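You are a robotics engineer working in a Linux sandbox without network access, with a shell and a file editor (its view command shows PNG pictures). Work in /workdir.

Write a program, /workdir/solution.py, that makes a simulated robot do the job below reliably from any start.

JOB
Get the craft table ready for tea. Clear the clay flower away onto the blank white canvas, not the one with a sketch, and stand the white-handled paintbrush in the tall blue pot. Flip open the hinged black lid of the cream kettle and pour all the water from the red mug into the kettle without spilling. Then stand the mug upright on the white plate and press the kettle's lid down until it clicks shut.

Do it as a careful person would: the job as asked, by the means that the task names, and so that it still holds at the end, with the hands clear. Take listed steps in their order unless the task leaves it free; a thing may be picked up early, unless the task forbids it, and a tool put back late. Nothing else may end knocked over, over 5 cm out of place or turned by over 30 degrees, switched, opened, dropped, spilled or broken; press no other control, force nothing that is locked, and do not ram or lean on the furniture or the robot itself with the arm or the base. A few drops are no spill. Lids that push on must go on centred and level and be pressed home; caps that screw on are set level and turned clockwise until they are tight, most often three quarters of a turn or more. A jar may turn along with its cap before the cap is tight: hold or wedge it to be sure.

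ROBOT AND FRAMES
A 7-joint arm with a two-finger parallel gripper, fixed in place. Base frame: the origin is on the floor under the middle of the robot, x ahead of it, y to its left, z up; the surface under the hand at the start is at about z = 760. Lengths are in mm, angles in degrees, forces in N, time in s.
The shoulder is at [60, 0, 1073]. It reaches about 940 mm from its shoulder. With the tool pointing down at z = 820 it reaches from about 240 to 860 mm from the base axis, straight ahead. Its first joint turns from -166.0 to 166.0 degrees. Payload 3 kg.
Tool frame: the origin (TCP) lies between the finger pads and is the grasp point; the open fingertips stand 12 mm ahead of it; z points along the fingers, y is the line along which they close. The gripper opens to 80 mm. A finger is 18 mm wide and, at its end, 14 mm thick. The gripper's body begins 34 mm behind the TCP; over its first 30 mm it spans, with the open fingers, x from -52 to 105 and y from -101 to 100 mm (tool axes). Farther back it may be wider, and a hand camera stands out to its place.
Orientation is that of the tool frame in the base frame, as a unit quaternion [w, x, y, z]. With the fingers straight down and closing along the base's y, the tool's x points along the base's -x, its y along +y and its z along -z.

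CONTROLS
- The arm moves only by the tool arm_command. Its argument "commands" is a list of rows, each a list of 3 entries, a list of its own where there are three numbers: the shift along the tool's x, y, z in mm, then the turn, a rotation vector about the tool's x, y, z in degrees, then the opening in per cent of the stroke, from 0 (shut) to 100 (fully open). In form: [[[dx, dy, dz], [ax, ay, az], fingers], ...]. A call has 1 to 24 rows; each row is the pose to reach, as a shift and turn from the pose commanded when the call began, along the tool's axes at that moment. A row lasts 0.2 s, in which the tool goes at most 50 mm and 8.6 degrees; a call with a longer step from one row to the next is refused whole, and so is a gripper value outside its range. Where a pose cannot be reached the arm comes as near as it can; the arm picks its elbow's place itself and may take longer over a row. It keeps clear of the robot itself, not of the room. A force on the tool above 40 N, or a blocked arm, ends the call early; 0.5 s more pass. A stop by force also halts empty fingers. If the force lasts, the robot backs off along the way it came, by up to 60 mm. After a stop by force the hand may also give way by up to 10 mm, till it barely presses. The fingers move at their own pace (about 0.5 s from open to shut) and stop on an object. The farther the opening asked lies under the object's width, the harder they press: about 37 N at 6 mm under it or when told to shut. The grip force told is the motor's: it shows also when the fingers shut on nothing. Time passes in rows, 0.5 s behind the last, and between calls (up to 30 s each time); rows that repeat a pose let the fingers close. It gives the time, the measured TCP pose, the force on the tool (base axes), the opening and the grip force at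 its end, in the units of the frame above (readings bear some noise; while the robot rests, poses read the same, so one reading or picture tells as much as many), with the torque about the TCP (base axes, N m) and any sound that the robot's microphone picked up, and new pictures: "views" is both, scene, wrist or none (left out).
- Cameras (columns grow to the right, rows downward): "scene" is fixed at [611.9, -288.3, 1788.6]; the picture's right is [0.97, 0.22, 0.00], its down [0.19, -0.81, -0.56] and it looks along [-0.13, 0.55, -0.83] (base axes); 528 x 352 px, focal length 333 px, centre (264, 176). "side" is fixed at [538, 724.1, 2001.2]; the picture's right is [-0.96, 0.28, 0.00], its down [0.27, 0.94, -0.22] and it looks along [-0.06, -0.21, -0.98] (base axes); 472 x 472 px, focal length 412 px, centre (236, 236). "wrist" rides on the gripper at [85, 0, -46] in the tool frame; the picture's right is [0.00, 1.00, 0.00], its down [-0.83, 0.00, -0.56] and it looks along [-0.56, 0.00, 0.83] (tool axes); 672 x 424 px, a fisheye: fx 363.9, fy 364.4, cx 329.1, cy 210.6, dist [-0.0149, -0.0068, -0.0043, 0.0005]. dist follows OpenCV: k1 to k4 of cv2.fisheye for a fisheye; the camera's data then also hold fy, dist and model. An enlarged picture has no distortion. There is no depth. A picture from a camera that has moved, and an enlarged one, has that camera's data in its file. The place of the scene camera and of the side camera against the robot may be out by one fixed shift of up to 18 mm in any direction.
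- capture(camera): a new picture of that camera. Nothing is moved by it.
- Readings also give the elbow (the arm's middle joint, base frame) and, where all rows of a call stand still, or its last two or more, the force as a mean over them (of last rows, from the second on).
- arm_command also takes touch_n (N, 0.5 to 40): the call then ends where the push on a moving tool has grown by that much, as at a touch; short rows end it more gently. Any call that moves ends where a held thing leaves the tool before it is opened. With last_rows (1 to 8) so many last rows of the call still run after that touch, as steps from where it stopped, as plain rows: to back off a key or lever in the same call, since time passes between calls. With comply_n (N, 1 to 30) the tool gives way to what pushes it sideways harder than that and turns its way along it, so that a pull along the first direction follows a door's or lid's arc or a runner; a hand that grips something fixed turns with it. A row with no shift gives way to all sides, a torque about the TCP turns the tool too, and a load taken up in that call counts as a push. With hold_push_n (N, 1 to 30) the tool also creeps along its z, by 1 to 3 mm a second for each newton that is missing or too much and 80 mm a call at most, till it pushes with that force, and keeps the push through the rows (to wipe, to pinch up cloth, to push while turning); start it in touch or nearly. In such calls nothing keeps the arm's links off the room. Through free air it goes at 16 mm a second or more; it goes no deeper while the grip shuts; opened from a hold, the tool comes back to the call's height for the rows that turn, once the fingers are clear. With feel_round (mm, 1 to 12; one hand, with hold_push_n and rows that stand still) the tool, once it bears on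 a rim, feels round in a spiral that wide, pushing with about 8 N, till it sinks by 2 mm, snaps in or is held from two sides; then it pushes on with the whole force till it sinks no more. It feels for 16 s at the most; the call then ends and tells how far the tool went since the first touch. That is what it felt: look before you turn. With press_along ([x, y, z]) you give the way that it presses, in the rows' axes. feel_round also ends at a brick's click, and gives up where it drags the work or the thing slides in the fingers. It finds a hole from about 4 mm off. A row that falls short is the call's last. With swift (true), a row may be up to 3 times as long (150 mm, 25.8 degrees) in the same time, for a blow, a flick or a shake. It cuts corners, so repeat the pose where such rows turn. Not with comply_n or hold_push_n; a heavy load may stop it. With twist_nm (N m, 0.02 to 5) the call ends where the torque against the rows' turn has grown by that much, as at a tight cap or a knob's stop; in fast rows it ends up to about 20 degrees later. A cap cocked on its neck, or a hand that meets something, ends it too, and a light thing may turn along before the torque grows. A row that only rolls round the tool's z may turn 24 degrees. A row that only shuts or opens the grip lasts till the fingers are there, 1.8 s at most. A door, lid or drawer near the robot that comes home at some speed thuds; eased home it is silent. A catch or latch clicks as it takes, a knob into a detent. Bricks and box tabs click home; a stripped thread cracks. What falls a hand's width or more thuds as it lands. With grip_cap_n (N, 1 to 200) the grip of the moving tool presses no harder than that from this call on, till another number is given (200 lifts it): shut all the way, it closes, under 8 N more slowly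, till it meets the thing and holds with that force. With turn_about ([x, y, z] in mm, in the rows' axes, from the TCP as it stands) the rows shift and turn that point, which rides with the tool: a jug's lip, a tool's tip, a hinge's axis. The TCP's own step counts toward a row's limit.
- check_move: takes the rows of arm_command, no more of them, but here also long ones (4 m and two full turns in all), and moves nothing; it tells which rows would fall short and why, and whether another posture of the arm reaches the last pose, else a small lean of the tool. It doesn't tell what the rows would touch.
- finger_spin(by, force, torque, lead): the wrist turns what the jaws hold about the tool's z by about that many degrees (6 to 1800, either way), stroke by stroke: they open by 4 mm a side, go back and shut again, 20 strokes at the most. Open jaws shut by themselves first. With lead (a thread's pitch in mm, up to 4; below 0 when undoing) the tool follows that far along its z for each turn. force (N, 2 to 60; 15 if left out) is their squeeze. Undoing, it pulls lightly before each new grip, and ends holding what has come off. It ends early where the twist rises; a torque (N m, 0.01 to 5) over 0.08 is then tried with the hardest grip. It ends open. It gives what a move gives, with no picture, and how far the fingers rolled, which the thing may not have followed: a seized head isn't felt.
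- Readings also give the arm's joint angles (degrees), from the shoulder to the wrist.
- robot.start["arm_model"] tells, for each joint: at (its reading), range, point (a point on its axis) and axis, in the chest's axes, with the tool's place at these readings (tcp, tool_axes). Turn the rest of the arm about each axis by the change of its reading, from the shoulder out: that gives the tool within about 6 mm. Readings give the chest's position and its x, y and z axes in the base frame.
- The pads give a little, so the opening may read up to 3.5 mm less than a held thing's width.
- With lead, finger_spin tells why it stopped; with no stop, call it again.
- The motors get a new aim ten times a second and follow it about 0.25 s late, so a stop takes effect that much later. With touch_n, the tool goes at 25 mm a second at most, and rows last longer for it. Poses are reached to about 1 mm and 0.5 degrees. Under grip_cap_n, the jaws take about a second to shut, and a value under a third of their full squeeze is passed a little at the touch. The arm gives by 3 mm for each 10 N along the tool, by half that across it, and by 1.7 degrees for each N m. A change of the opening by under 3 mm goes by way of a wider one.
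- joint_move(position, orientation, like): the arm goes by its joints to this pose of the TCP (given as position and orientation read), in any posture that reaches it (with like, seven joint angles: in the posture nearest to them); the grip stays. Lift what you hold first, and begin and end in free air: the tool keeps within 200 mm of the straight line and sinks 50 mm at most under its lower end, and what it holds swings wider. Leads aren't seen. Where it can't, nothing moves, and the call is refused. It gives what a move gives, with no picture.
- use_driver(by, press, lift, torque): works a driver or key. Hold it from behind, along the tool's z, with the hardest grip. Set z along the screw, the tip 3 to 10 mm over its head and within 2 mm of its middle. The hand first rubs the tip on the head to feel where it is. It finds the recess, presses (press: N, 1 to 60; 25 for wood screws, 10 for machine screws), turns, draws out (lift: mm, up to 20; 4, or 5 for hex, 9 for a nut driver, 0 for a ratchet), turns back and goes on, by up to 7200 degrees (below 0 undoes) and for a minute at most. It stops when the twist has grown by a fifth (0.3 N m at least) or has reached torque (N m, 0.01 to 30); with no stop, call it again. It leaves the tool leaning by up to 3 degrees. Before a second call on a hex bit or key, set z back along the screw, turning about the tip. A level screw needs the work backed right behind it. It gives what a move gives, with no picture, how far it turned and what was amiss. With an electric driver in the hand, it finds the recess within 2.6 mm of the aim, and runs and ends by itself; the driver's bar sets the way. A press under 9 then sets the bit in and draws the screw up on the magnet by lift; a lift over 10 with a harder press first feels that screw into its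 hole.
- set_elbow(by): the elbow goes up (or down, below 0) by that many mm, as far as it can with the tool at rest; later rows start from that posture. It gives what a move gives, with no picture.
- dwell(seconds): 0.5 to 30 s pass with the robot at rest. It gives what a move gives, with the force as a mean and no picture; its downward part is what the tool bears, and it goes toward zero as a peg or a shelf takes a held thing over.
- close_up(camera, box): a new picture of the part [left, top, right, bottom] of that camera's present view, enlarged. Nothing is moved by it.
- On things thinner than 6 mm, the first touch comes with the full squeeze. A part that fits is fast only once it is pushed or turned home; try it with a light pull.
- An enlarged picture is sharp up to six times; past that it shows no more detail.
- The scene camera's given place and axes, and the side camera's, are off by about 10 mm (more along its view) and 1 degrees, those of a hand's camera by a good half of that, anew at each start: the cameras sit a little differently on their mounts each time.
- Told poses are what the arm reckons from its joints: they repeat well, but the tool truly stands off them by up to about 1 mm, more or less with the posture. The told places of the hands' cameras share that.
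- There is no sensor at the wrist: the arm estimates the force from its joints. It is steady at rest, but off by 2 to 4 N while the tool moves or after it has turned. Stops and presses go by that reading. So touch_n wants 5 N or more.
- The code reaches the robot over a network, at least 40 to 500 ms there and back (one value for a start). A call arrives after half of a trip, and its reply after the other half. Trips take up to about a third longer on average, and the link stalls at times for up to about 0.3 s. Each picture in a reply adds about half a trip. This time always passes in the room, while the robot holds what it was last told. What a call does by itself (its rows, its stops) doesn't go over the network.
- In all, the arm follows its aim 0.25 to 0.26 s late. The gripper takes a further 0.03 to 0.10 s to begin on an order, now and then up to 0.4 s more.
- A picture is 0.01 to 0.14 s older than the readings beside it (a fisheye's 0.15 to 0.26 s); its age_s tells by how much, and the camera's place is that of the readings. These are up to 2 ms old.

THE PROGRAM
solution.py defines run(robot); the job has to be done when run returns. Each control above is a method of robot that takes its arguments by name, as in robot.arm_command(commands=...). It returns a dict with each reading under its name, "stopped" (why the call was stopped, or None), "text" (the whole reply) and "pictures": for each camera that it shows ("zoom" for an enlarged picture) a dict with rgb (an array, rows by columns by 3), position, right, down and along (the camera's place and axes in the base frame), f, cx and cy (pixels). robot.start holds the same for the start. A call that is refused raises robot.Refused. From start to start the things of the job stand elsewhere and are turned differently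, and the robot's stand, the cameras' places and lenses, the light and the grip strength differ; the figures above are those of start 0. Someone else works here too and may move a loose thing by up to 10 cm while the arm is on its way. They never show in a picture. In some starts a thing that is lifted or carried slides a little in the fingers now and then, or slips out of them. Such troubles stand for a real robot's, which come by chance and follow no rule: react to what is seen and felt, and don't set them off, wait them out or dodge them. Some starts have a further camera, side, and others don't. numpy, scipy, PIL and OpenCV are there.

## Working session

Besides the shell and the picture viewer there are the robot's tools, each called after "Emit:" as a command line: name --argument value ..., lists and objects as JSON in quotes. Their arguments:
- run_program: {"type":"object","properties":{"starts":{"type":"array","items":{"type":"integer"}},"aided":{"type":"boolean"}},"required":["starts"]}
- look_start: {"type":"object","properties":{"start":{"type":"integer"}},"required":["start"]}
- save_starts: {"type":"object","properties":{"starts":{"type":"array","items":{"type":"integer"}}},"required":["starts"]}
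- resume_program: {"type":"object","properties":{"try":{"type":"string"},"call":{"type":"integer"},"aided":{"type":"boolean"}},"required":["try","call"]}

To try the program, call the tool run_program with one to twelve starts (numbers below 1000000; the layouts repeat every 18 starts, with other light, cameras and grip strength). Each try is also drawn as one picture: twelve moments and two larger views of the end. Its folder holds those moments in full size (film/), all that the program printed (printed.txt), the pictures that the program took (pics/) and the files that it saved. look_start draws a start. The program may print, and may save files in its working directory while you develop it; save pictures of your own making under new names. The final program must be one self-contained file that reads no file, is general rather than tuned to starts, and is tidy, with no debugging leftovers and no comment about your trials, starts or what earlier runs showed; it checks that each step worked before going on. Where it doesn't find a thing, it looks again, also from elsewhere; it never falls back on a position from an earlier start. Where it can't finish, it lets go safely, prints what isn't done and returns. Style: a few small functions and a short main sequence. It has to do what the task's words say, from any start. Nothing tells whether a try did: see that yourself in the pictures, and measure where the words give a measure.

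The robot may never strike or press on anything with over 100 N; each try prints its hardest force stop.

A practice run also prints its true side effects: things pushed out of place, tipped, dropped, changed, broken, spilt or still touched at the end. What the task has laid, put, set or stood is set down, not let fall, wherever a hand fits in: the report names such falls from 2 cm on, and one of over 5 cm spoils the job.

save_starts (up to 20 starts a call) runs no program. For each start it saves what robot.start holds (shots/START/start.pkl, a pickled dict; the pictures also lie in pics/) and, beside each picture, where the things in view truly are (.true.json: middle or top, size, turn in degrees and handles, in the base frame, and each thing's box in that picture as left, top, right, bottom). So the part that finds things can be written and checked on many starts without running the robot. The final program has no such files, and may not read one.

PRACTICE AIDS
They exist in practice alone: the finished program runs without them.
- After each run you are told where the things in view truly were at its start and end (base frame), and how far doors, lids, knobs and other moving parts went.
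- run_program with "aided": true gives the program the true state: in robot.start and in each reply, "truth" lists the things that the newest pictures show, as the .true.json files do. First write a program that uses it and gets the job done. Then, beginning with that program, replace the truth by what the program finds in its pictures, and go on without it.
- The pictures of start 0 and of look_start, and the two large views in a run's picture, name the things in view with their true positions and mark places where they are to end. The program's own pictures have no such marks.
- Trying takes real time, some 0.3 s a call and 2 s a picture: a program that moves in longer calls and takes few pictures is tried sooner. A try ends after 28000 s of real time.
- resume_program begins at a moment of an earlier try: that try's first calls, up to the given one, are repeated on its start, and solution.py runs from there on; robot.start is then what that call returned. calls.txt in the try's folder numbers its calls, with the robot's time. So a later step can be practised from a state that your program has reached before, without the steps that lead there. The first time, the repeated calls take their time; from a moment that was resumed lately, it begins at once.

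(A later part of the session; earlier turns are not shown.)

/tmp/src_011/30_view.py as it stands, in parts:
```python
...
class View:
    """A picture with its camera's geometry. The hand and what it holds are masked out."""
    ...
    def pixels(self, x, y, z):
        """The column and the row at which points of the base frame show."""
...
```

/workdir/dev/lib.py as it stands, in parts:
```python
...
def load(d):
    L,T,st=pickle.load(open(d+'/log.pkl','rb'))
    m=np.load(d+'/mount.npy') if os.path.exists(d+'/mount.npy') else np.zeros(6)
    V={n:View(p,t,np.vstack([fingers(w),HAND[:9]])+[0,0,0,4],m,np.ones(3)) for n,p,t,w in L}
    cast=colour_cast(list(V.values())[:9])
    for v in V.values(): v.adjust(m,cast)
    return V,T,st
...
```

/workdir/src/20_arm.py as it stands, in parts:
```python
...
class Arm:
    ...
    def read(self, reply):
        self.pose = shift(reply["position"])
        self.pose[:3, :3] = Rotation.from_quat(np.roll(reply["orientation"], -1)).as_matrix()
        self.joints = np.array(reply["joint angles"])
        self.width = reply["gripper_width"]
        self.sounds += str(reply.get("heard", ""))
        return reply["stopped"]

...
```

```bash
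cd /workdir && cat src/60_scene.py dev/trace.py; cat mk.sh n.sh
```

```text
# ---------------------------------------------------------------- the robot at the table

# What is in the hand: its pose there, balls that cover it, a free line of sight past it, and if it has to stay level.
Hold = namedtuple("Hold", "thing grip shape sight steady")
EMPTY = Hold(None, np.eye(4), np.zeros((0, 4)), (-0.5, 0, 1), False)
# The grip, the fingers' opening and the camera's view at the moment when the thing was taken.
Taken = namedtuple("Taken", "grip width view")
EYE = np.array([85.0, 0, -46])
SURVEY = ((380, 510, 0, -15), (620, 420, 25, -20), (380, 510, 0, 5), (620, 420, -25, -10))


def viewpoint(hold, pose, point, distance):
    """The pose shifted so that the camera has a free view of the point."""
    return shift(point - carried(pose, EYE + distance * unit(np.array([hold.sight])))[0]) @ pose


def with_look(hold, options, thing):
    """The ways, each with its first pose shifted to where the camera sees the thing."""
    distance = 280 if hold.thing else 170 + norm(thing.body[:, :2] - thing.body[:, :2].mean(axis=0)).max()
    return [Option(cost, [viewpoint(hold, first, thing.top(), distance), *rest]) for cost, (first, *rest) in options]


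class Workplace:
    """What the robot knows of the table and of its own hand, and how it gets about."""

    def __init__(self, robot):
        self.robot, self.arm = robot, Arm(robot)
        self.things = describe_things()
        self.flower, self.canvas, self.brush, self.pot, self.kettle, self.mug, self.plate = self.things
        self.mount, self.cast = np.zeros(6), np.ones(3)
        self.overview, self.way, self.blocked = [], [], []
        self.hold, self.taken = EMPTY, None

    def holds(self, thing):
        """Tells whether the thing is in the fingers. One that has slipped out is looked for under them."""
        if self.hold.thing and self.arm.width < self.taken.width / 2:
            self.let_go(40)
        return self.hold.thing is thing

    def let_go(self, width):
        pose = self.arm.pose @ self.hold.grip
        foot = np.minimum(place(pose), (np.inf, np.inf, TABLE + CANVAS_HEIGHT))
        self.hold.thing.pose = shift(foot) @ turn(Z, bearing(pose[:3, 0]))
        self.hold = EMPTY
        self.arm.jaws(width)

    def riding(self, hold):
        """Balls that cover the fingers and what they hold."""
        return np.vstack([fingers(self.arm.width), np.c_[carried(hold.grip, hold.shape[:, :3]), hold.shape[:, 3]]])

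    def obstacles(self, clutter, *spared):
        bodies = [carried(thing.pose, thing.body) for thing in self.things if thing not in spared]
        trunk = np.r_[self.arm.chain.points[0, :2], TABLE] + tube(110, 110, 450)
        return cKDTree(np.vstack([columns(clutter), trunk, *bodies]))

    def plan(self, hold, options, target, touch=True, low=False, beam=EMPTY.shape):
        """Rehearses the ways at the target; gives the best one's cost, poses and first posture."""
        arm = self.arm
        costs = np.array([cost + sum(20 * (duration(poses[-1], end) < 4) for end in self.blocked)
                          for cost, poses in options])
        if hold.steady:
            ways = np.array([[arm.pose, *([] if low else sweep(arm.pose, poses[0])), *poses] for _, poses in options])
            postures = np.tile(arm.joints, (len(ways), 1))
        else:
            ways = np.array([[overhead(poses[0]), *poses] for _, poses in options] * len(SWINGS))
            swings = np.repeat(SWINGS, len(options))
            costs, postures = np.tile(costs, len(SWINGS)) + (swings / 60) ** 2, arm.chain.posture(ways[:, 0], swings)
        costs += rehearse(arm.chain, postures, ways, np.vstack([self.riding(hold), beam]),
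                          self.obstacles(target.clutter, hold.thing),
                          self.obstacles(target.clutter, hold.thing, touch and target))
        best = costs.argmin()
        return costs[best], list(ways[best]), postures[best]

    def go(self, options, target, **manner):
        """Goes to the beginning of the best of the ways at the target; gives its poses."""
        arm, steady = self.arm, self.hold.steady
        arm.raise_elbow()
        cost, poses, posture = self.plan(self.hold, options, target, **manner)
        require(cost < HOPELESS, f"the {target.name} is out of reach", OutOfReach)
        count = len(options[0].poses)
        lead, self.way = poses[1:-count], poses[-count:]
        if not steady:
            self.swing_over(poses[0], posture)
        elif lead:
            arm.move(lead[0], pace=0.6)
            arm.move(*lead[1:], pace=0.6)
        arm.move(self.way[0], pace=0.6 if steady else 1)
        return self.way

    def swing_over(self, goal, posture):
        turned = abs(bearing(place(goal)) - bearing(place(self.arm.pose)))
        first, *stages, _ = sweep(self.arm.pose, goal, int(turned / 50) + 2)
        self.arm.move(first)
        for stage in stages:
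            self.arm.swing_to(stage, self.arm.chain.posture(stage[None], 0)[0])
        self.arm.swing_to(goal, posture)

    def back_out(self):
        """Returns to the beginning of the present way from wherever on it the tool is."""
        here = self.arm.pose
        detours = [duration(a, here) + duration(here, b) - duration(a, b) for a, b in zip(self.way, self.way[1:])]
        if detours:
            nearest, *rest = self.way[np.argmin(detours)::-1]
            self.arm.move(nearest, pace=0.5)
            self.arm.move(nearest, *rest, pace=0.8)
        self.way = []

    def snap(self):
        self.robot.dwell(seconds=0.5)
        picture = self.robot.capture(camera="wrist")["pictures"]["wrist"]
        masked = np.vstack([self.riding(self.hold), HAND[:9]]) + (0, 0, 0, 4)
        return View(picture, self.arm.pose, masked, self.mount, self.cast)

    def survey(self, first, last):
        """Takes pictures from high up between two bearings."""
        self.overview = []
        for around, (radius, height, twist, lean) in zip(np.linspace(first, last, 11), itertools.cycle(SURVEY)):
            goal = pointing(radius * heading(around) + (TABLE + height) * Z, around + twist, lean)
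            if self.hold.steady:
                goal = pointing(place(goal), around + 3 * twist, yaw_and_lean(self.arm.pose)[1])
                self.arm.move(*sweep(self.arm.pose, goal), pace=0.6)
            else:
                self.swing_over(goal, self.arm.chain.posture(goal[None], 0)[0])
            self.overview.append(self.snap())

    def sightings(self, thing, count):
        found = rough_matches(self.overview, thing, np.array([350, 0, TABLE + thing.feet[0]]), 1000, 3)
        return [pose for _, pose in itertools.islice(found, count)]

    def take_stock(self):
        """survey the table and note where each thing seems to be"""
        self.survey(75, -50)
        self.mount, self.cast = calibrate(self.overview), colour_cast(self.overview)
        for view in self.overview:
            view.adjust(self.mount, self.cast)
        for thing in self.things:
            thing.pose, = self.sightings(thing, 1)

    def look_round(self, thing):
        """Takes four pictures from close together above the place where the thing should be."""
        point, sight, options = thing.top(), unit(np.array(self.hold.sight)), []
        for lean in [yaw_and_lean(self.arm.pose)[1]] if self.hold.steady else range(-20, 41, 10):
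            for twist in range(-120, 121, 20):
                pose = pointing(point, bearing(point) + twist, lean)
                ray = pose[:3, :3] @ sight
                slant = np.degrees(np.arccos(-ray[2])) - (45 if thing is self.pot else 10)
                behind_lid = thing is self.kettle and max(0, ray @ thing.pose[:3, 0])
                distance = max(340, (TABLE + 385 - point[2]) / -ray[2])
                options.append(Option((slant / 15) ** 2 + (twist / 90) ** 2 + 12 * behind_lid ** 2,
                                      [viewpoint(self.hold, pose, point, distance)]))
        middle, = self.go(options, thing, beam=balls(35, EYE + 120 * sight, EYE + 300 * sight, 6))
        views, outward = [self.snap()], bearing(place(middle))
        for inward, aside, up in ((15, 50, 0), (55, 0, 25), (25, -45, 10)):
            self.arm.move(shift(aside * heading(outward + 90) - inward * heading(outward) + up * Z) @ middle, pace=0.6)
            views.append(self.snap())
        return views

    def examine(self, thing):
        """Looks closely for the thing near where it should be; gives the pictures if it is there."""
        views, near = self.look_round(thing), np.r_[thing.top()[:2], TABLE + thing.feet[0]]
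        guesses = [thing.pose, *(pose for _, pose in itertools.islice(rough_matches(views, thing, near, 200, 2), 3))]
        partner = {self.flower: self.canvas, self.canvas: self.flower, self.plate: self.mug}.get(thing)
        for score, pose in sorted((fine_match(views, thing, guess, feet=thing.feet) for guess in guesses),
                                  key=lambda match: -match[0]):
            stacked = partner not in (None, self.hold.thing) and apart(pose, partner.pose)[0] < 70
            sketched = thing is self.canvas and not stacked and pencil_marks(views, pose) > 0.01
            if score > thing.enough * (0.5 if stacked else 1) and not sketched:
                thing.pose = pose
                self.note_clutter(thing, views)
                return views
        return None

    def note_clutter(self, thing, views):
        points = raised_points(views[0], views[1:])
        known = cKDTree(self.obstacles(points[:0], self.hold.thing).data[:, :2])
        margin = 50 if thing is self.kettle else 14
        thing.clutter = points[(known.query(points[:, :2])[0] > margin) & (norm(points - thing.top()) > 45)]

    def find(self, thing):
        """Looks where the thing was last seen, then wherever the survey suggests, then surveys anew."""
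        def likely_poses():
            yield (last := thing.pose)
            yield from (pose for pose in self.sightings(thing, 4) if apart(pose, last)[0] > 50)
            self.survey(-60, 85)
            yield from self.sightings(thing, 4)

        for thing.pose in likely_poses():
            if views := self.examine(thing):
                return views
        raise Setback(f"the {thing.name} is nowhere to be seen")

    def check_load(self, view):
        """Notes how what is held sits in the fingers now; tells whether that is as it was."""
        thing, grip = self.hold[:2]
        require(self.holds(thing), f"the {thing and thing.name} slipped out")
        measure = {self.mug: mug_in_hand, self.brush: brush_in_hand}.get(thing)
        seen = measure(view, self.taken) if measure else grip
        if apart(seen, grip)[1] > 7:
            self.hold = self.hold._replace(grip=seen)
        return self.hold.grip is grip

    def look_past_load(self):
        view = self.snap()
        require(self.check_load(view), "what is held has turned in the fingers")
        return view

    def prospect(self, hold, thing, options, **manner):
        """What it would cost to approach the thing with this hold."""
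        return min(self.plan(hold, with_look(hold, options, thing), thing, **manner)[0], HOPELESS / 4)

    def approach(self, thing, options, **manner):
        """Like go, but each way begins with a last look to see that the thing is still in its place.

        Gives the way's other poses, set right by that look."""
        options, expected = with_look(self.hold, options, thing), thing.pose
        self.go(options, thing, **manner)
        seen = glance(self.look_past_load(), thing)
        if seen is None:
            self.find(thing)
            seen = thing.pose
            require(apart(seen, expected)[0] < 6, f"the {thing.name} has been moved")
            self.go(options, thing, **manner)
        look, *poses = self.way
        drift = place(seen @ np.linalg.inv(expected) @ poses[1]) - place(poses[1])
        self.way[1:] = [shift(look[:3, 1] * (look[:3, 1] @ drift)) @ pose for pose in poses]
        return self.way[1:]

# ---- dev tracing
import pickle as _pk, time as _tm, sys as _sys
np.set_printoptions(precision=1,suppress=True,linewidth=200)
_J=[]; _R=[0]; _T={}; _LOG=[]; _N=[0,0.0]
def note(*a): print('[%d %.0fs]'%tuple(_N),*a,file=open('notes.txt','a'))
_NM={'flower':'clay flower','canvas':'blank canvas','brush':'flat paintbrush','pot':'brush pot','plate':'side plate','mug':'mug','kettle':'kettle'}
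def _true(name):
    t=_T.get(_NM.get(name))
    if not t: return None
    c=np.array(t.get('centre',t.get('top')),float); y=t['yaw']; c[2]=t.get('foot_top_z',[760])[0]
    if name=='flower': y+=180
    if name=='brush': c+=86*heading(y)
    if name=='mug': c-=17.8*heading(y)
    if name=='kettle': y+=180; c+=31.4*heading(y)
    return shift(c)@turn(Z,y)
def _err(p,th):
    q=_true(th.name)
    if q is None: return 'at(%.0f,%.0f,%.0f|%.0f)'%(*place(p),bearing(p[:3,0]))
    sym=th.symmetry; dy=wrapped(bearing(p[:3,0])-bearing(q[:3,0])); dy=0 if not sym else wrapped(dy*360/sym)*sym/360
    return 'err(%.1f,%.1f,%.0f|%.1f)'%(*(place(p)-place(q)),dy)
class _Spy:
    def __init__(s,r):
        s.r=r; s.start=r.start; s.Refused=r.Refused; s.see(r.start)
    def see(s,o):
        for t in o.get('truth') or []:
            if 'centre' not in t or t['name'] in('paint cap','tea biscuit','grape'): continue
            old=_T.get(t['name']); _T[t['name']]=t
            h=_W and _W[0].hold.thing
            if h and _NM[h.name]==t['name']:
                if 'position' in o:
                    rel=Rotation.from_quat(np.roll(o['orientation'],-1)).inv().apply(np.subtract(t['centre'],o['position']))
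                    if norm(rel-_R[0])>2.5: note('   INHAND',h.name,rel,'tilt',t['tilt'],'z',t['centre'][2],'w',o['gripper_width']); _R[0]=rel
            elif old and norm(np.subtract(t['centre'],old['centre']))>4: note('   TRUTH',t['name'],old['centre'],old.get('yaw'),'->',t['centre'],t.get('yaw'),'tilt',t.get('tilt'),t.get('now',''))
    def __getattr__(s,n):
        def f(**k):
            _N[0]+=1
            try: o=getattr(s.r,n)(**k)
            except s.Refused as e: note('REFUSED',n,e); raise
            _N[1]=o.get('time',_N[1]); s.see(o)
            if 'joint angles' in o: _J.append((_N[0],n,k,{a:o[a] for a in ('position','orientation','joint angles','elbow','contact_force','gripper_width','time')},bool(_W) and _W[0].hold.thing and (_W[0].hold.thing.name,_W[0].hold.grip,_T.get(_NM[_W[0].hold.thing.name]))))
            if o.get('stopped') or o.get('heard') or ('grip_cap_n' in k and k['commands'][0][2]==0):
                note('  ',n[:3],{a:b for a,b in k.items() if a.endswith('_n')},'z',o.get('position',[0]*3)[2],'w',o.get('gripper_width'),'F',o.get('contact_force'),str(o.get('stopped') or '').replace('the force on the tool changed by as much as was asked','touch').split(';')[0][:70],o.get('heard',''))
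            return o
        return f
def _wrap(name,after,owner=None):
    g=globals(); f=getattr(owner,name) if owner else g[name]
    def w(*a,**k):
        t=_tm.process_time(); r=f(*a,**k); after(r,_tm.process_time()-t,*a,**k); return r
    w.__doc__=f.__doc__
    if owner: setattr(owner,name,w)
    else: g[name]=w
_wrap('fine_match',lambda r,t,v,th,*a,**k: note('match',th.name,len(v),'%.3f'%r[0],_err(r[1],th)))
_wrap('pencil_marks',lambda r,t,*a: note('pencil %.4f'%r))
_wrap('brush_in_pot',lambda r,t,*a: note('potted',r))
_wrap('mug_in_hand',lambda r,t,v,g: note('mug in hand turned %.0f; tilt est %.0f true'%(apart(r,g.grip)[1],np.degrees(np.arccos((v.tool@r)[2,2]))),_T.get('mug',{}).get('tilt')))
_wrap('calibrate',lambda r,t,*a: note('mount',r.round(2).tolist()))
def _reh(r,t,chain,q,ways,*a):
    f=_sys._getframe(2); L=f.f_locals; c=L['costs']; b=np.argmin(c+r); p=ways[b,-1]; y,l=yaw_and_lean(p)
    while f.f_code.co_name in('plan','go','approach','prospect'): f=f.f_back
    note('plan',L['target'].name,f.f_code.co_name,'n',len(q),'%.1fs pref %.1f effort %.1f'%(t,c[b],r[b]),'twist %.0f lean %.0f'%(twist_of(p),l),'sw',L['swings'][b] if 'swings' in L else '-',place(p).round())
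_wrap('brush_in_hand',lambda r,t,v,g: note('brush in hand turned %.0f; tilt est %.0f true'%(apart(r,g.grip)[1],np.degrees(np.arccos((v.tool@r)[2,2]))),_T.get('flat paintbrush',{}).get('tilt')))
_wrap('rehearse',_reh)
_wrap('snap',lambda v,t,w: _LOG.append((_N[0],_sys._getframe(2).f_code.co_name,getattr(_sys._getframe(2).f_locals.get('thing'),'name',''),v.picture,v.tool,v.riding,dict(_T))),Workplace)
_wrap('take_stock',lambda r,t,w: note('stock %.0fs'%t,*[th.name+' '+_err(th.pose,th) for th in w.things]) or _W.append(w),Workplace)
_wrap('attempt',lambda r,t,step,w: note('=====',step.__name__,r))
_W=[]; _run=run; _req=require
def require(c,trouble,*a):
    if not c: note('SETBACK',trouble)
    _req(c,trouble,*a)
def run(robot):
    try:
        _run(_Spy(robot)); w=_W[0]; p=w.mug.top(); note('END')
        w.go([Option(abs(l+20)/10,[shift((0,0,0))@(lambda o:shift(p+250*Z-carried(o,EYE[None])[0])@o)(pointing(p,bearing(p)+t,l))]) for t in(-90,90,150) for l in(-30,-20,-10)],w.mug); v=w.snap()
        u,q=(int(a) for a in v.pixels(*p)); cv2.imwrite('mug_end.png',v.rgb[max(0,q-80):q+80,max(0,u-80):u+80,::-1])
    except Exception:
        import traceback; note('CRASH',traceback.format_exc()[-900:]); print('CRASH')
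    finally:
        w=_W[0]; _pk.dump((_LOG,w.mount,w.cast,{k:v for k,v in robot.start.items() if k!='pictures'},{t.name:t.clutter for t in w.things}),open('log.pkl','wb')); _pk.dump(_J,open('joints.pkl','wb'))
cat /workdir/src/*.py $1 > /workdir/solution.py && python -m py_compile /workdir/solution.py && wc -l /workdir/solution.py
# n.sh run from to : notes between call numbers
awk -v a=$2 -v b=$3 '{n=substr($1,2)+0} n>=a && n<=b' runs/$(echo $1 | sed s/s/_start/)/notes.txt | grep -v "look_round\|pencil\|match [a-z]* 4 0.0" | sed -E 's/ [0-9]+s\]//; s/^\[//; s/ +/ /g; s/n [0-9]+ [0-9.]+s //; s/stopped in //; s/\.0([],) ])/\1/g; s/, /,/g' | tr -d "'" | cut -c1-130
```

Emit:
run_program --starts '[54,63]' --aided true

```text
start 54: the program ran to its end; ended at 576 s after 349 calls; force stops 0; side effects: none; picture: runs/017_start54/film.png
truly, at the start (base frame, mm): clay flower middle [749.0, 281.0, 789.0], turned -180.0 degrees; blank canvas middle [694.0, -23.0, 768.0], turned 2.0 degrees; flat paintbrush middle [615.0, 217.0, 772.0], turned -45.0 degrees; brush pot top [941.0, 11.0, 764.0], turned 115.0 degrees; kettle lid middle [414.0, 349.0, 959.0], turned to -0.0 degrees (shut 0.0, open 82.0); mug middle [304.0, 114.0, 807.0], turned -143.0 degrees; kettle middle [386.0, 350.0, 858.0], turned -180.0 degrees; side plate middle [398.0, 770.0, 770.0], turned -22.0 degrees
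truly, at the end (base frame, mm): clay flower middle [670.0, -24.0, 794.0], turned 165.0 degrees; blank canvas middle [694.0, -23.0, 768.0], turned 2.0 degrees; flat paintbrush middle [958.0, -2.0, 845.0], turned -38.0 degrees; kettle lid middle [414.0, 350.0, 959.0], turned to -0.0 degrees (shut 0.0, open 82.0); mug middle [382.0, 776.0, 814.0], turned 175.0 degrees; kettle middle [386.0, 351.0, 858.0], turned 180.0 degrees; side plate middle [398.0, 770.0, 770.0], turned -22.0 degrees; kettle switch middle [362.0, 448.0, 782.0], turned to 0.0 degrees (shut 0.0, open 14.0)
truly, parts that move: kettle lid turns from 0 (shut) to 82 (open) degrees: -0 at the start, -0 to 82 on the way, -0 at the end; kettle switch turns from 0 (shut) to 14 (open) degrees: -0 at the start, -0 to -0 on the way, 0 at the end; silver bottle flip lid turns from 0 (shut) to 150 (open) degrees: -0 at the start, -0 to -0 on the way, -0 at the end; ivory bottle flip lid turns from 0 (shut) to 150 (open) degrees: -0 at the start, -0 to -0 on the way, -0 at the end; dryer switch turns from -10 (shut) to 10 (open) degrees: -10 at the start, -10 to -10 on the way, -10 at the end; dryer heat dial turns from -50 (shut) to 50 (open) degrees: -50 at the start, -50 to -50 on the way, -50 at the end; stone taupe bottle flip lid turns from 0 (shut) to 150 (open) degrees: -0 at the start, -0 to -0 on the way, -0 at the end; slate grey bottle flip lid turns from 0 (shut) to 150 (open) degrees: 0 at the start, 0 to 0 on the way, 0 at the end

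start 63: the program ran to its end; ended at 611 s after 366 calls; force stops 0; side effects: none; picture: runs/017_start63/film.png
truly, at the start (base frame, mm): clay flower middle [750.0, 331.0, 789.0], turned 180.0 degrees; blank canvas middle [710.0, 1.0, 768.0], turned 147.0 degrees; flat paintbrush middle [617.0, 247.0, 772.0], turned 133.0 degrees; brush pot top [948.0, 11.0, 764.0], turned -6.0 degrees; kettle lid middle [378.0, 370.0, 959.0], turned to -0.0 degrees (shut 0.0, open 82.0); mug middle [504.0, 95.0, 807.0], turned -79.0 degrees; kettle middle [374.0, 398.0, 858.0], turned 99.0 degrees; side plate middle [412.0, 729.0, 770.0], turned 73.0 degrees
truly, at the end (base frame, mm): clay flower middle [687.0, -1.0, 794.0], turned 165.0 degrees; blank canvas middle [710.0, 1.0, 768.0], turned 147.0 degrees; flat paintbrush middle [967.0, 0.0, 845.0], turned -36.0 degrees; brush pot top [948.0, 11.0, 764.0], turned -6.0 degrees; kettle lid middle [377.0, 373.0, 959.0], turned to -0.0 degrees (shut 0.0, open 82.0); mug middle [417.0, 715.0, 814.0], turned -43.0 degrees; kettle middle [372.0, 400.0, 858.0], turned 102.0 degrees; side plate middle [412.0, 729.0, 770.0], turned 73.0 degrees; kettle switch middle [461.0, 443.0, 782.0], turned to 0.0 degrees (shut 0.0, open 14.0); water pot middle [693.0, 584.0, 800.0], turned 180.0 degrees; tea biscuit middle [725.0, 738.0, 792.0], turned 177.0 degrees
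truly, parts that move: kettle lid turns from 0 (shut) to 82 (open) degrees: -0 at the start, -0 to 82 on the way, -0 at the end; kettle switch turns from 0 (shut) to 14 (open) degrees: -0 at the start, -0 to -0 on the way, 0 at the end; silver bottle flip lid turns from 0 (shut) to 150 (open) degrees: -0 at the start, -0 to -0 on the way, -0 at the end; dryer switch turns from -10 (shut) to 10 (open) degrees: -10 at the start, -10 to -10 on the way, -10 at the end; dryer heat dial turns from -50 (shut) to 50 (open) degrees: -50 at the start, -50 to -50 on the way, -50 at the end; stone taupe bottle flip lid turns from 0 (shut) to 150 (open) degrees: -0 at the start, -0 to -0 on the way, -0 at the end; ivory bottle flip lid turns from 0 (shut) to 150 (open) degrees: -0 at the start, -0 to -0 on the way, -0 at the end; slate grey bottle flip lid turns from 0 (shut) to 150 (open) degrees: 0 at the start, 0 to 0 on the way, 0 at the end
```

```bash
cd /workdir; for r in 017_start54 017_start63; do echo == $r; grep -E "SETBACK|CRASH|TRUTH|in hand|=====|REFUSED" runs/$r/notes.txt | cut -c1-140; cat runs/$r/printed.txt; done; python - <<'E'
import cv2,numpy as np
ims=[cv2.resize(cv2.imread(f'runs/017_start{s}/mug_end.png'),(480,480),interpolation=cv2.INTER_CUBIC) for s in (54,63)]
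cv2.imwrite('v/a.png',np.hstack(ims))
E
```

```text
== 017_start54
[44 52s] ===== w True
[102 155s] ===== clear_flower True
[154 234s] brush in hand turned 0; tilt est 50 true 50
[157 239s] brush in hand turned 0; tilt est 90 true 90
[159 247s]    TRUTH flat paintbrush [941.0, 12.0, 857.0] -21.0 -> [958.0, -2.0, 845.0] -38.0 tilt 59 
[176 271s] ===== stand_brush True
[202 311s]    TRUTH kettle lid [415.0, 350.0, 959.0] None -> [413.0, 351.0, 974.0] None tilt None 15.5
[204 316s]    TRUTH kettle lid [413.0, 351.0, 974.0] None -> [396.0, 350.0, 1002.0] None tilt None 48.2
[205 319s]    TRUTH kettle lid [396.0, 350.0, 1002.0] None -> [365.0, 351.0, 1016.0] None tilt None 79.8
[222 339s] ===== open_lid True
[264 416s]    TRUTH mug [304.0, 114.0, 807.0] -143.0 -> [300.0, 118.0, 808.0] -148.0 tilt 0 
[274 432s] mug in hand turned 6; tilt est 6 true 2
[282 456s] mug in hand turned 4; tilt est 110 true 113
[285 465s] ===== pour_water True
[291 477s] mug in hand turned 6; tilt est 6 true 2
[298 491s] ===== stand_mug True
[324 537s]    TRUTH kettle lid [363.0, 351.0, 1016.0] None -> [396.0, 351.0, 997.0] None tilt None 41.6
[325 541s]    TRUTH kettle lid [396.0, 351.0, 997.0] None -> [413.0, 350.0, 962.0] None tilt None 3.3
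[343 564s] ===== shut_lid True
== 017_start63
[45 54s] ===== w True
[118 178s] ===== clear_flower True
[170 261s] brush in hand turned 2; tilt est 38 true 40
[173 267s] brush in hand turned 1; tilt est 81 true 82
[175 274s]    TRUTH flat paintbrush [954.0, 6.0, 856.0] -38.0 -> [967.0, 0.0, 845.0] -36.0 tilt 63 
[192 299s] ===== stand_brush True
[218 340s]    TRUTH kettle lid [378.0, 370.0, 959.0] None -> [378.0, 372.0, 973.0] None tilt None 14.2
[220 345s]    TRUTH kettle lid [378.0, 372.0, 973.0] None -> [375.0, 389.0, 1002.0] None tilt None 48.1
[221 349s]    TRUTH kettle lid [375.0, 389.0, 1002.0] None -> [370.0, 419.0, 1016.0] None tilt None 81.8
[238 369s] ===== open_lid True
[291 467s] mug in hand turned 4; tilt est 4 true 2
[299 491s] mug in hand turned 4; tilt est 110 true 113
[302 501s] ===== pour_water True
[308 512s] mug in hand turned 4; tilt est 4 true 2
[315 526s] ===== stand_mug True
[341 572s]    TRUTH kettle lid [369.0, 419.0, 1016.0] None -> [373.0, 386.0, 996.0] None tilt None 39.9
[341 572s]    TRUTH kettle switch [465.0, 439.0, 782.0] None -> [460.0, 445.0, 783.0] None tilt None 0.0
[342 576s]    TRUTH kettle lid [373.0, 386.0, 996.0] None -> [376.0, 370.0, 964.0] None tilt None 4.1
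[343 579s]    TRUTH kettle lid [376.0, 370.0, 964.0] None -> [377.0, 373.0, 960.0] None tilt None 0.8
[343 579s]    TRUTH kettle switch [458.0, 446.0, 785.0] None -> [461.0, 443.0, 782.0] None tilt None 0.0
[360 599s] ===== shut_lid True
```

View /workdir/v/a.png

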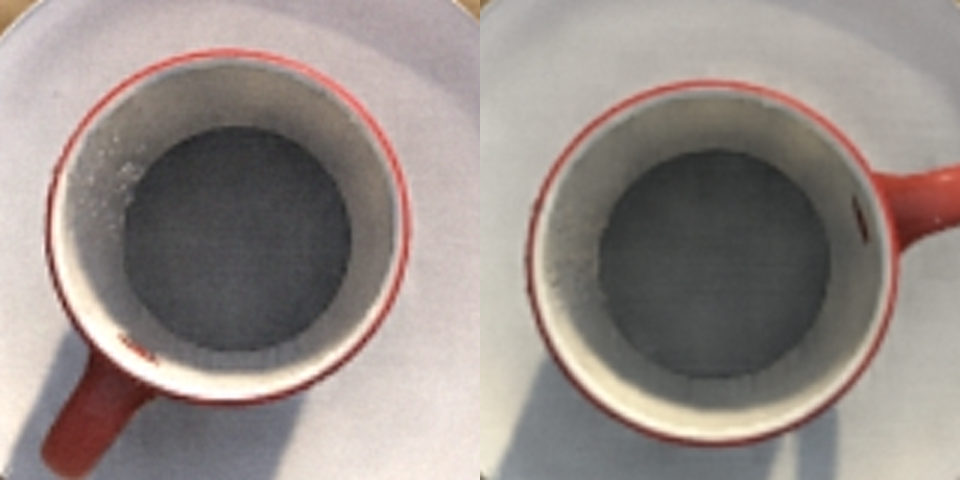

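```bash
cd /workdir && export OMP_NUM_THREADS=1 OPENBLAS_NUM_THREADS=1; cat > dev/t40.py <<'E'
import sys,pickle,cv2,numpy as np
sys.path.insert(0,'/workdir')
exec(''.join(open(f'/workdir/src/{n}').read() for n in sorted(__import__('os').listdir('/workdir/src'))))
ims=[]
for r in sys.argv[1:]:
    log,mount,cast,start,cl=pickle.load(open(r+'/log.pkl','rb'))
    got=0
    for n,fn,th,pic,tool,riding,T in log:
        if th=='mug' and fn=='look_round' and got<1:
            v=View(pic,tool,riding,mount,cast); p=np.array(T['mug']['centre'],float); p[2]=855
            u,q=(int(a) for a in v.pixels(*p)); ims.append(cv2.resize(v.rgb[max(0,q-70):q+70,max(0,u-70):u+70,::-1],(480,480),interpolation=cv2.INTER_CUBIC)); got+=1
cv2.imwrite('v/a.png',np.hstack(ims))
E
python dev/t40.py runs/017_start54 runs/017_start63
```

```text
(no output)
```

View /workdir/v/a.png

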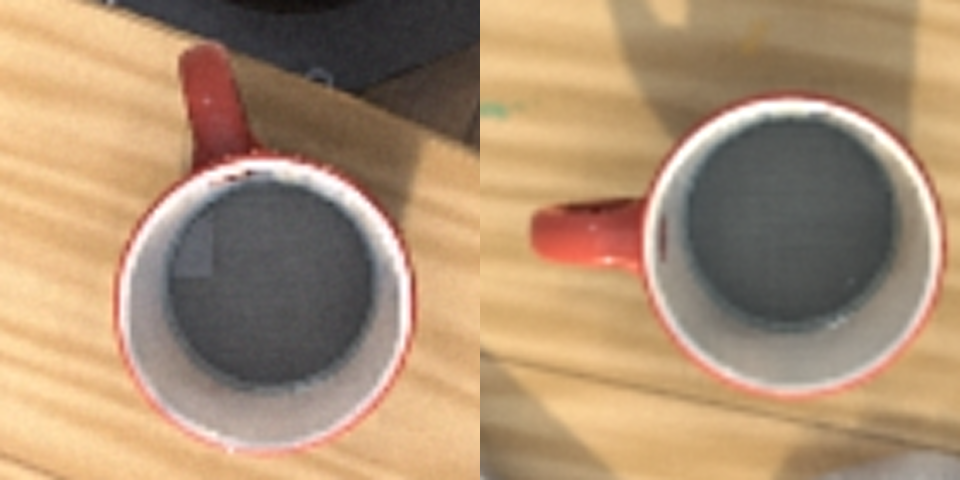

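```bash
cd /workdir && sh n.sh 017s63 40 120
```

```text
45 mount [-11.44,-2.31,14.45,0.11,-0.15,0.65]
45 stock 18s flower err(2,-1,0|0) canvas err(-30,-253,0|-53.3) brush err(1.7,-0.9,0|1.1) pot at(953,9,760|0) kettle err(1.1,2,0|1)
45 ===== w True
61 match flower 4 0.456 err(1.2,1.4,5|0)
61 match flower 4 0.454 err(1.2,1.1,5|0)
61 match flower 4 0.130 err(-59.2,111.1,-12|57.4)
76 match canvas 4 0.882 err(-29.2,-252.2,0|-54.3)
76 match canvas 4 0.882 err(-29.2,-252.2,0|-54.3)
76 match canvas 4 0.311 err(-26,-313.8,0|-53.8)
76 match canvas 4 0.288 err(-32,-195.4,0|-54.1)
91 match canvas 4 0.887 err(0.8,-0.2,0|0.1)
91 match canvas 4 0.866 err(0.8,-0.2,0|-0.1)
91 match canvas 4 0.267 err(-32.8,-188.2,0|-54.1)
91 match canvas 4 0.255 err(52,-33.8,0|-0.1)
93 plan flower pick_up pref 4 effort 4.8 twist -9 lean 10 sw 0 [755. 335. 791.]
98 match flower 1 0.367 err(-1.2,-0.2,5|0)
103 arm {grip_cap_n: 25} z 788 w 73.3 F [1.3,0,-1.5] 
106 INHAND flower [ 7.2 -2.3 -2.5] tilt 1 z 842 w 73.3
108 plan canvas put_on pref 0 effort 0.1 twist -0 lean 10 sw - [695. 1. 788.]
111 match canvas 1 0.807 err(1.6,-0.2,0|0.1)
113 arm {touch_n: 6} z 792.6 w 73.3 F [0.1,0.4,1.7] row 12: touch 
118 match flower 1 0.395 err(3,1.1,0|-0.4)
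118 match canvas 1 0.790 err(1.6,-0.2,0|0.1)
118 ===== clear_flower True
```

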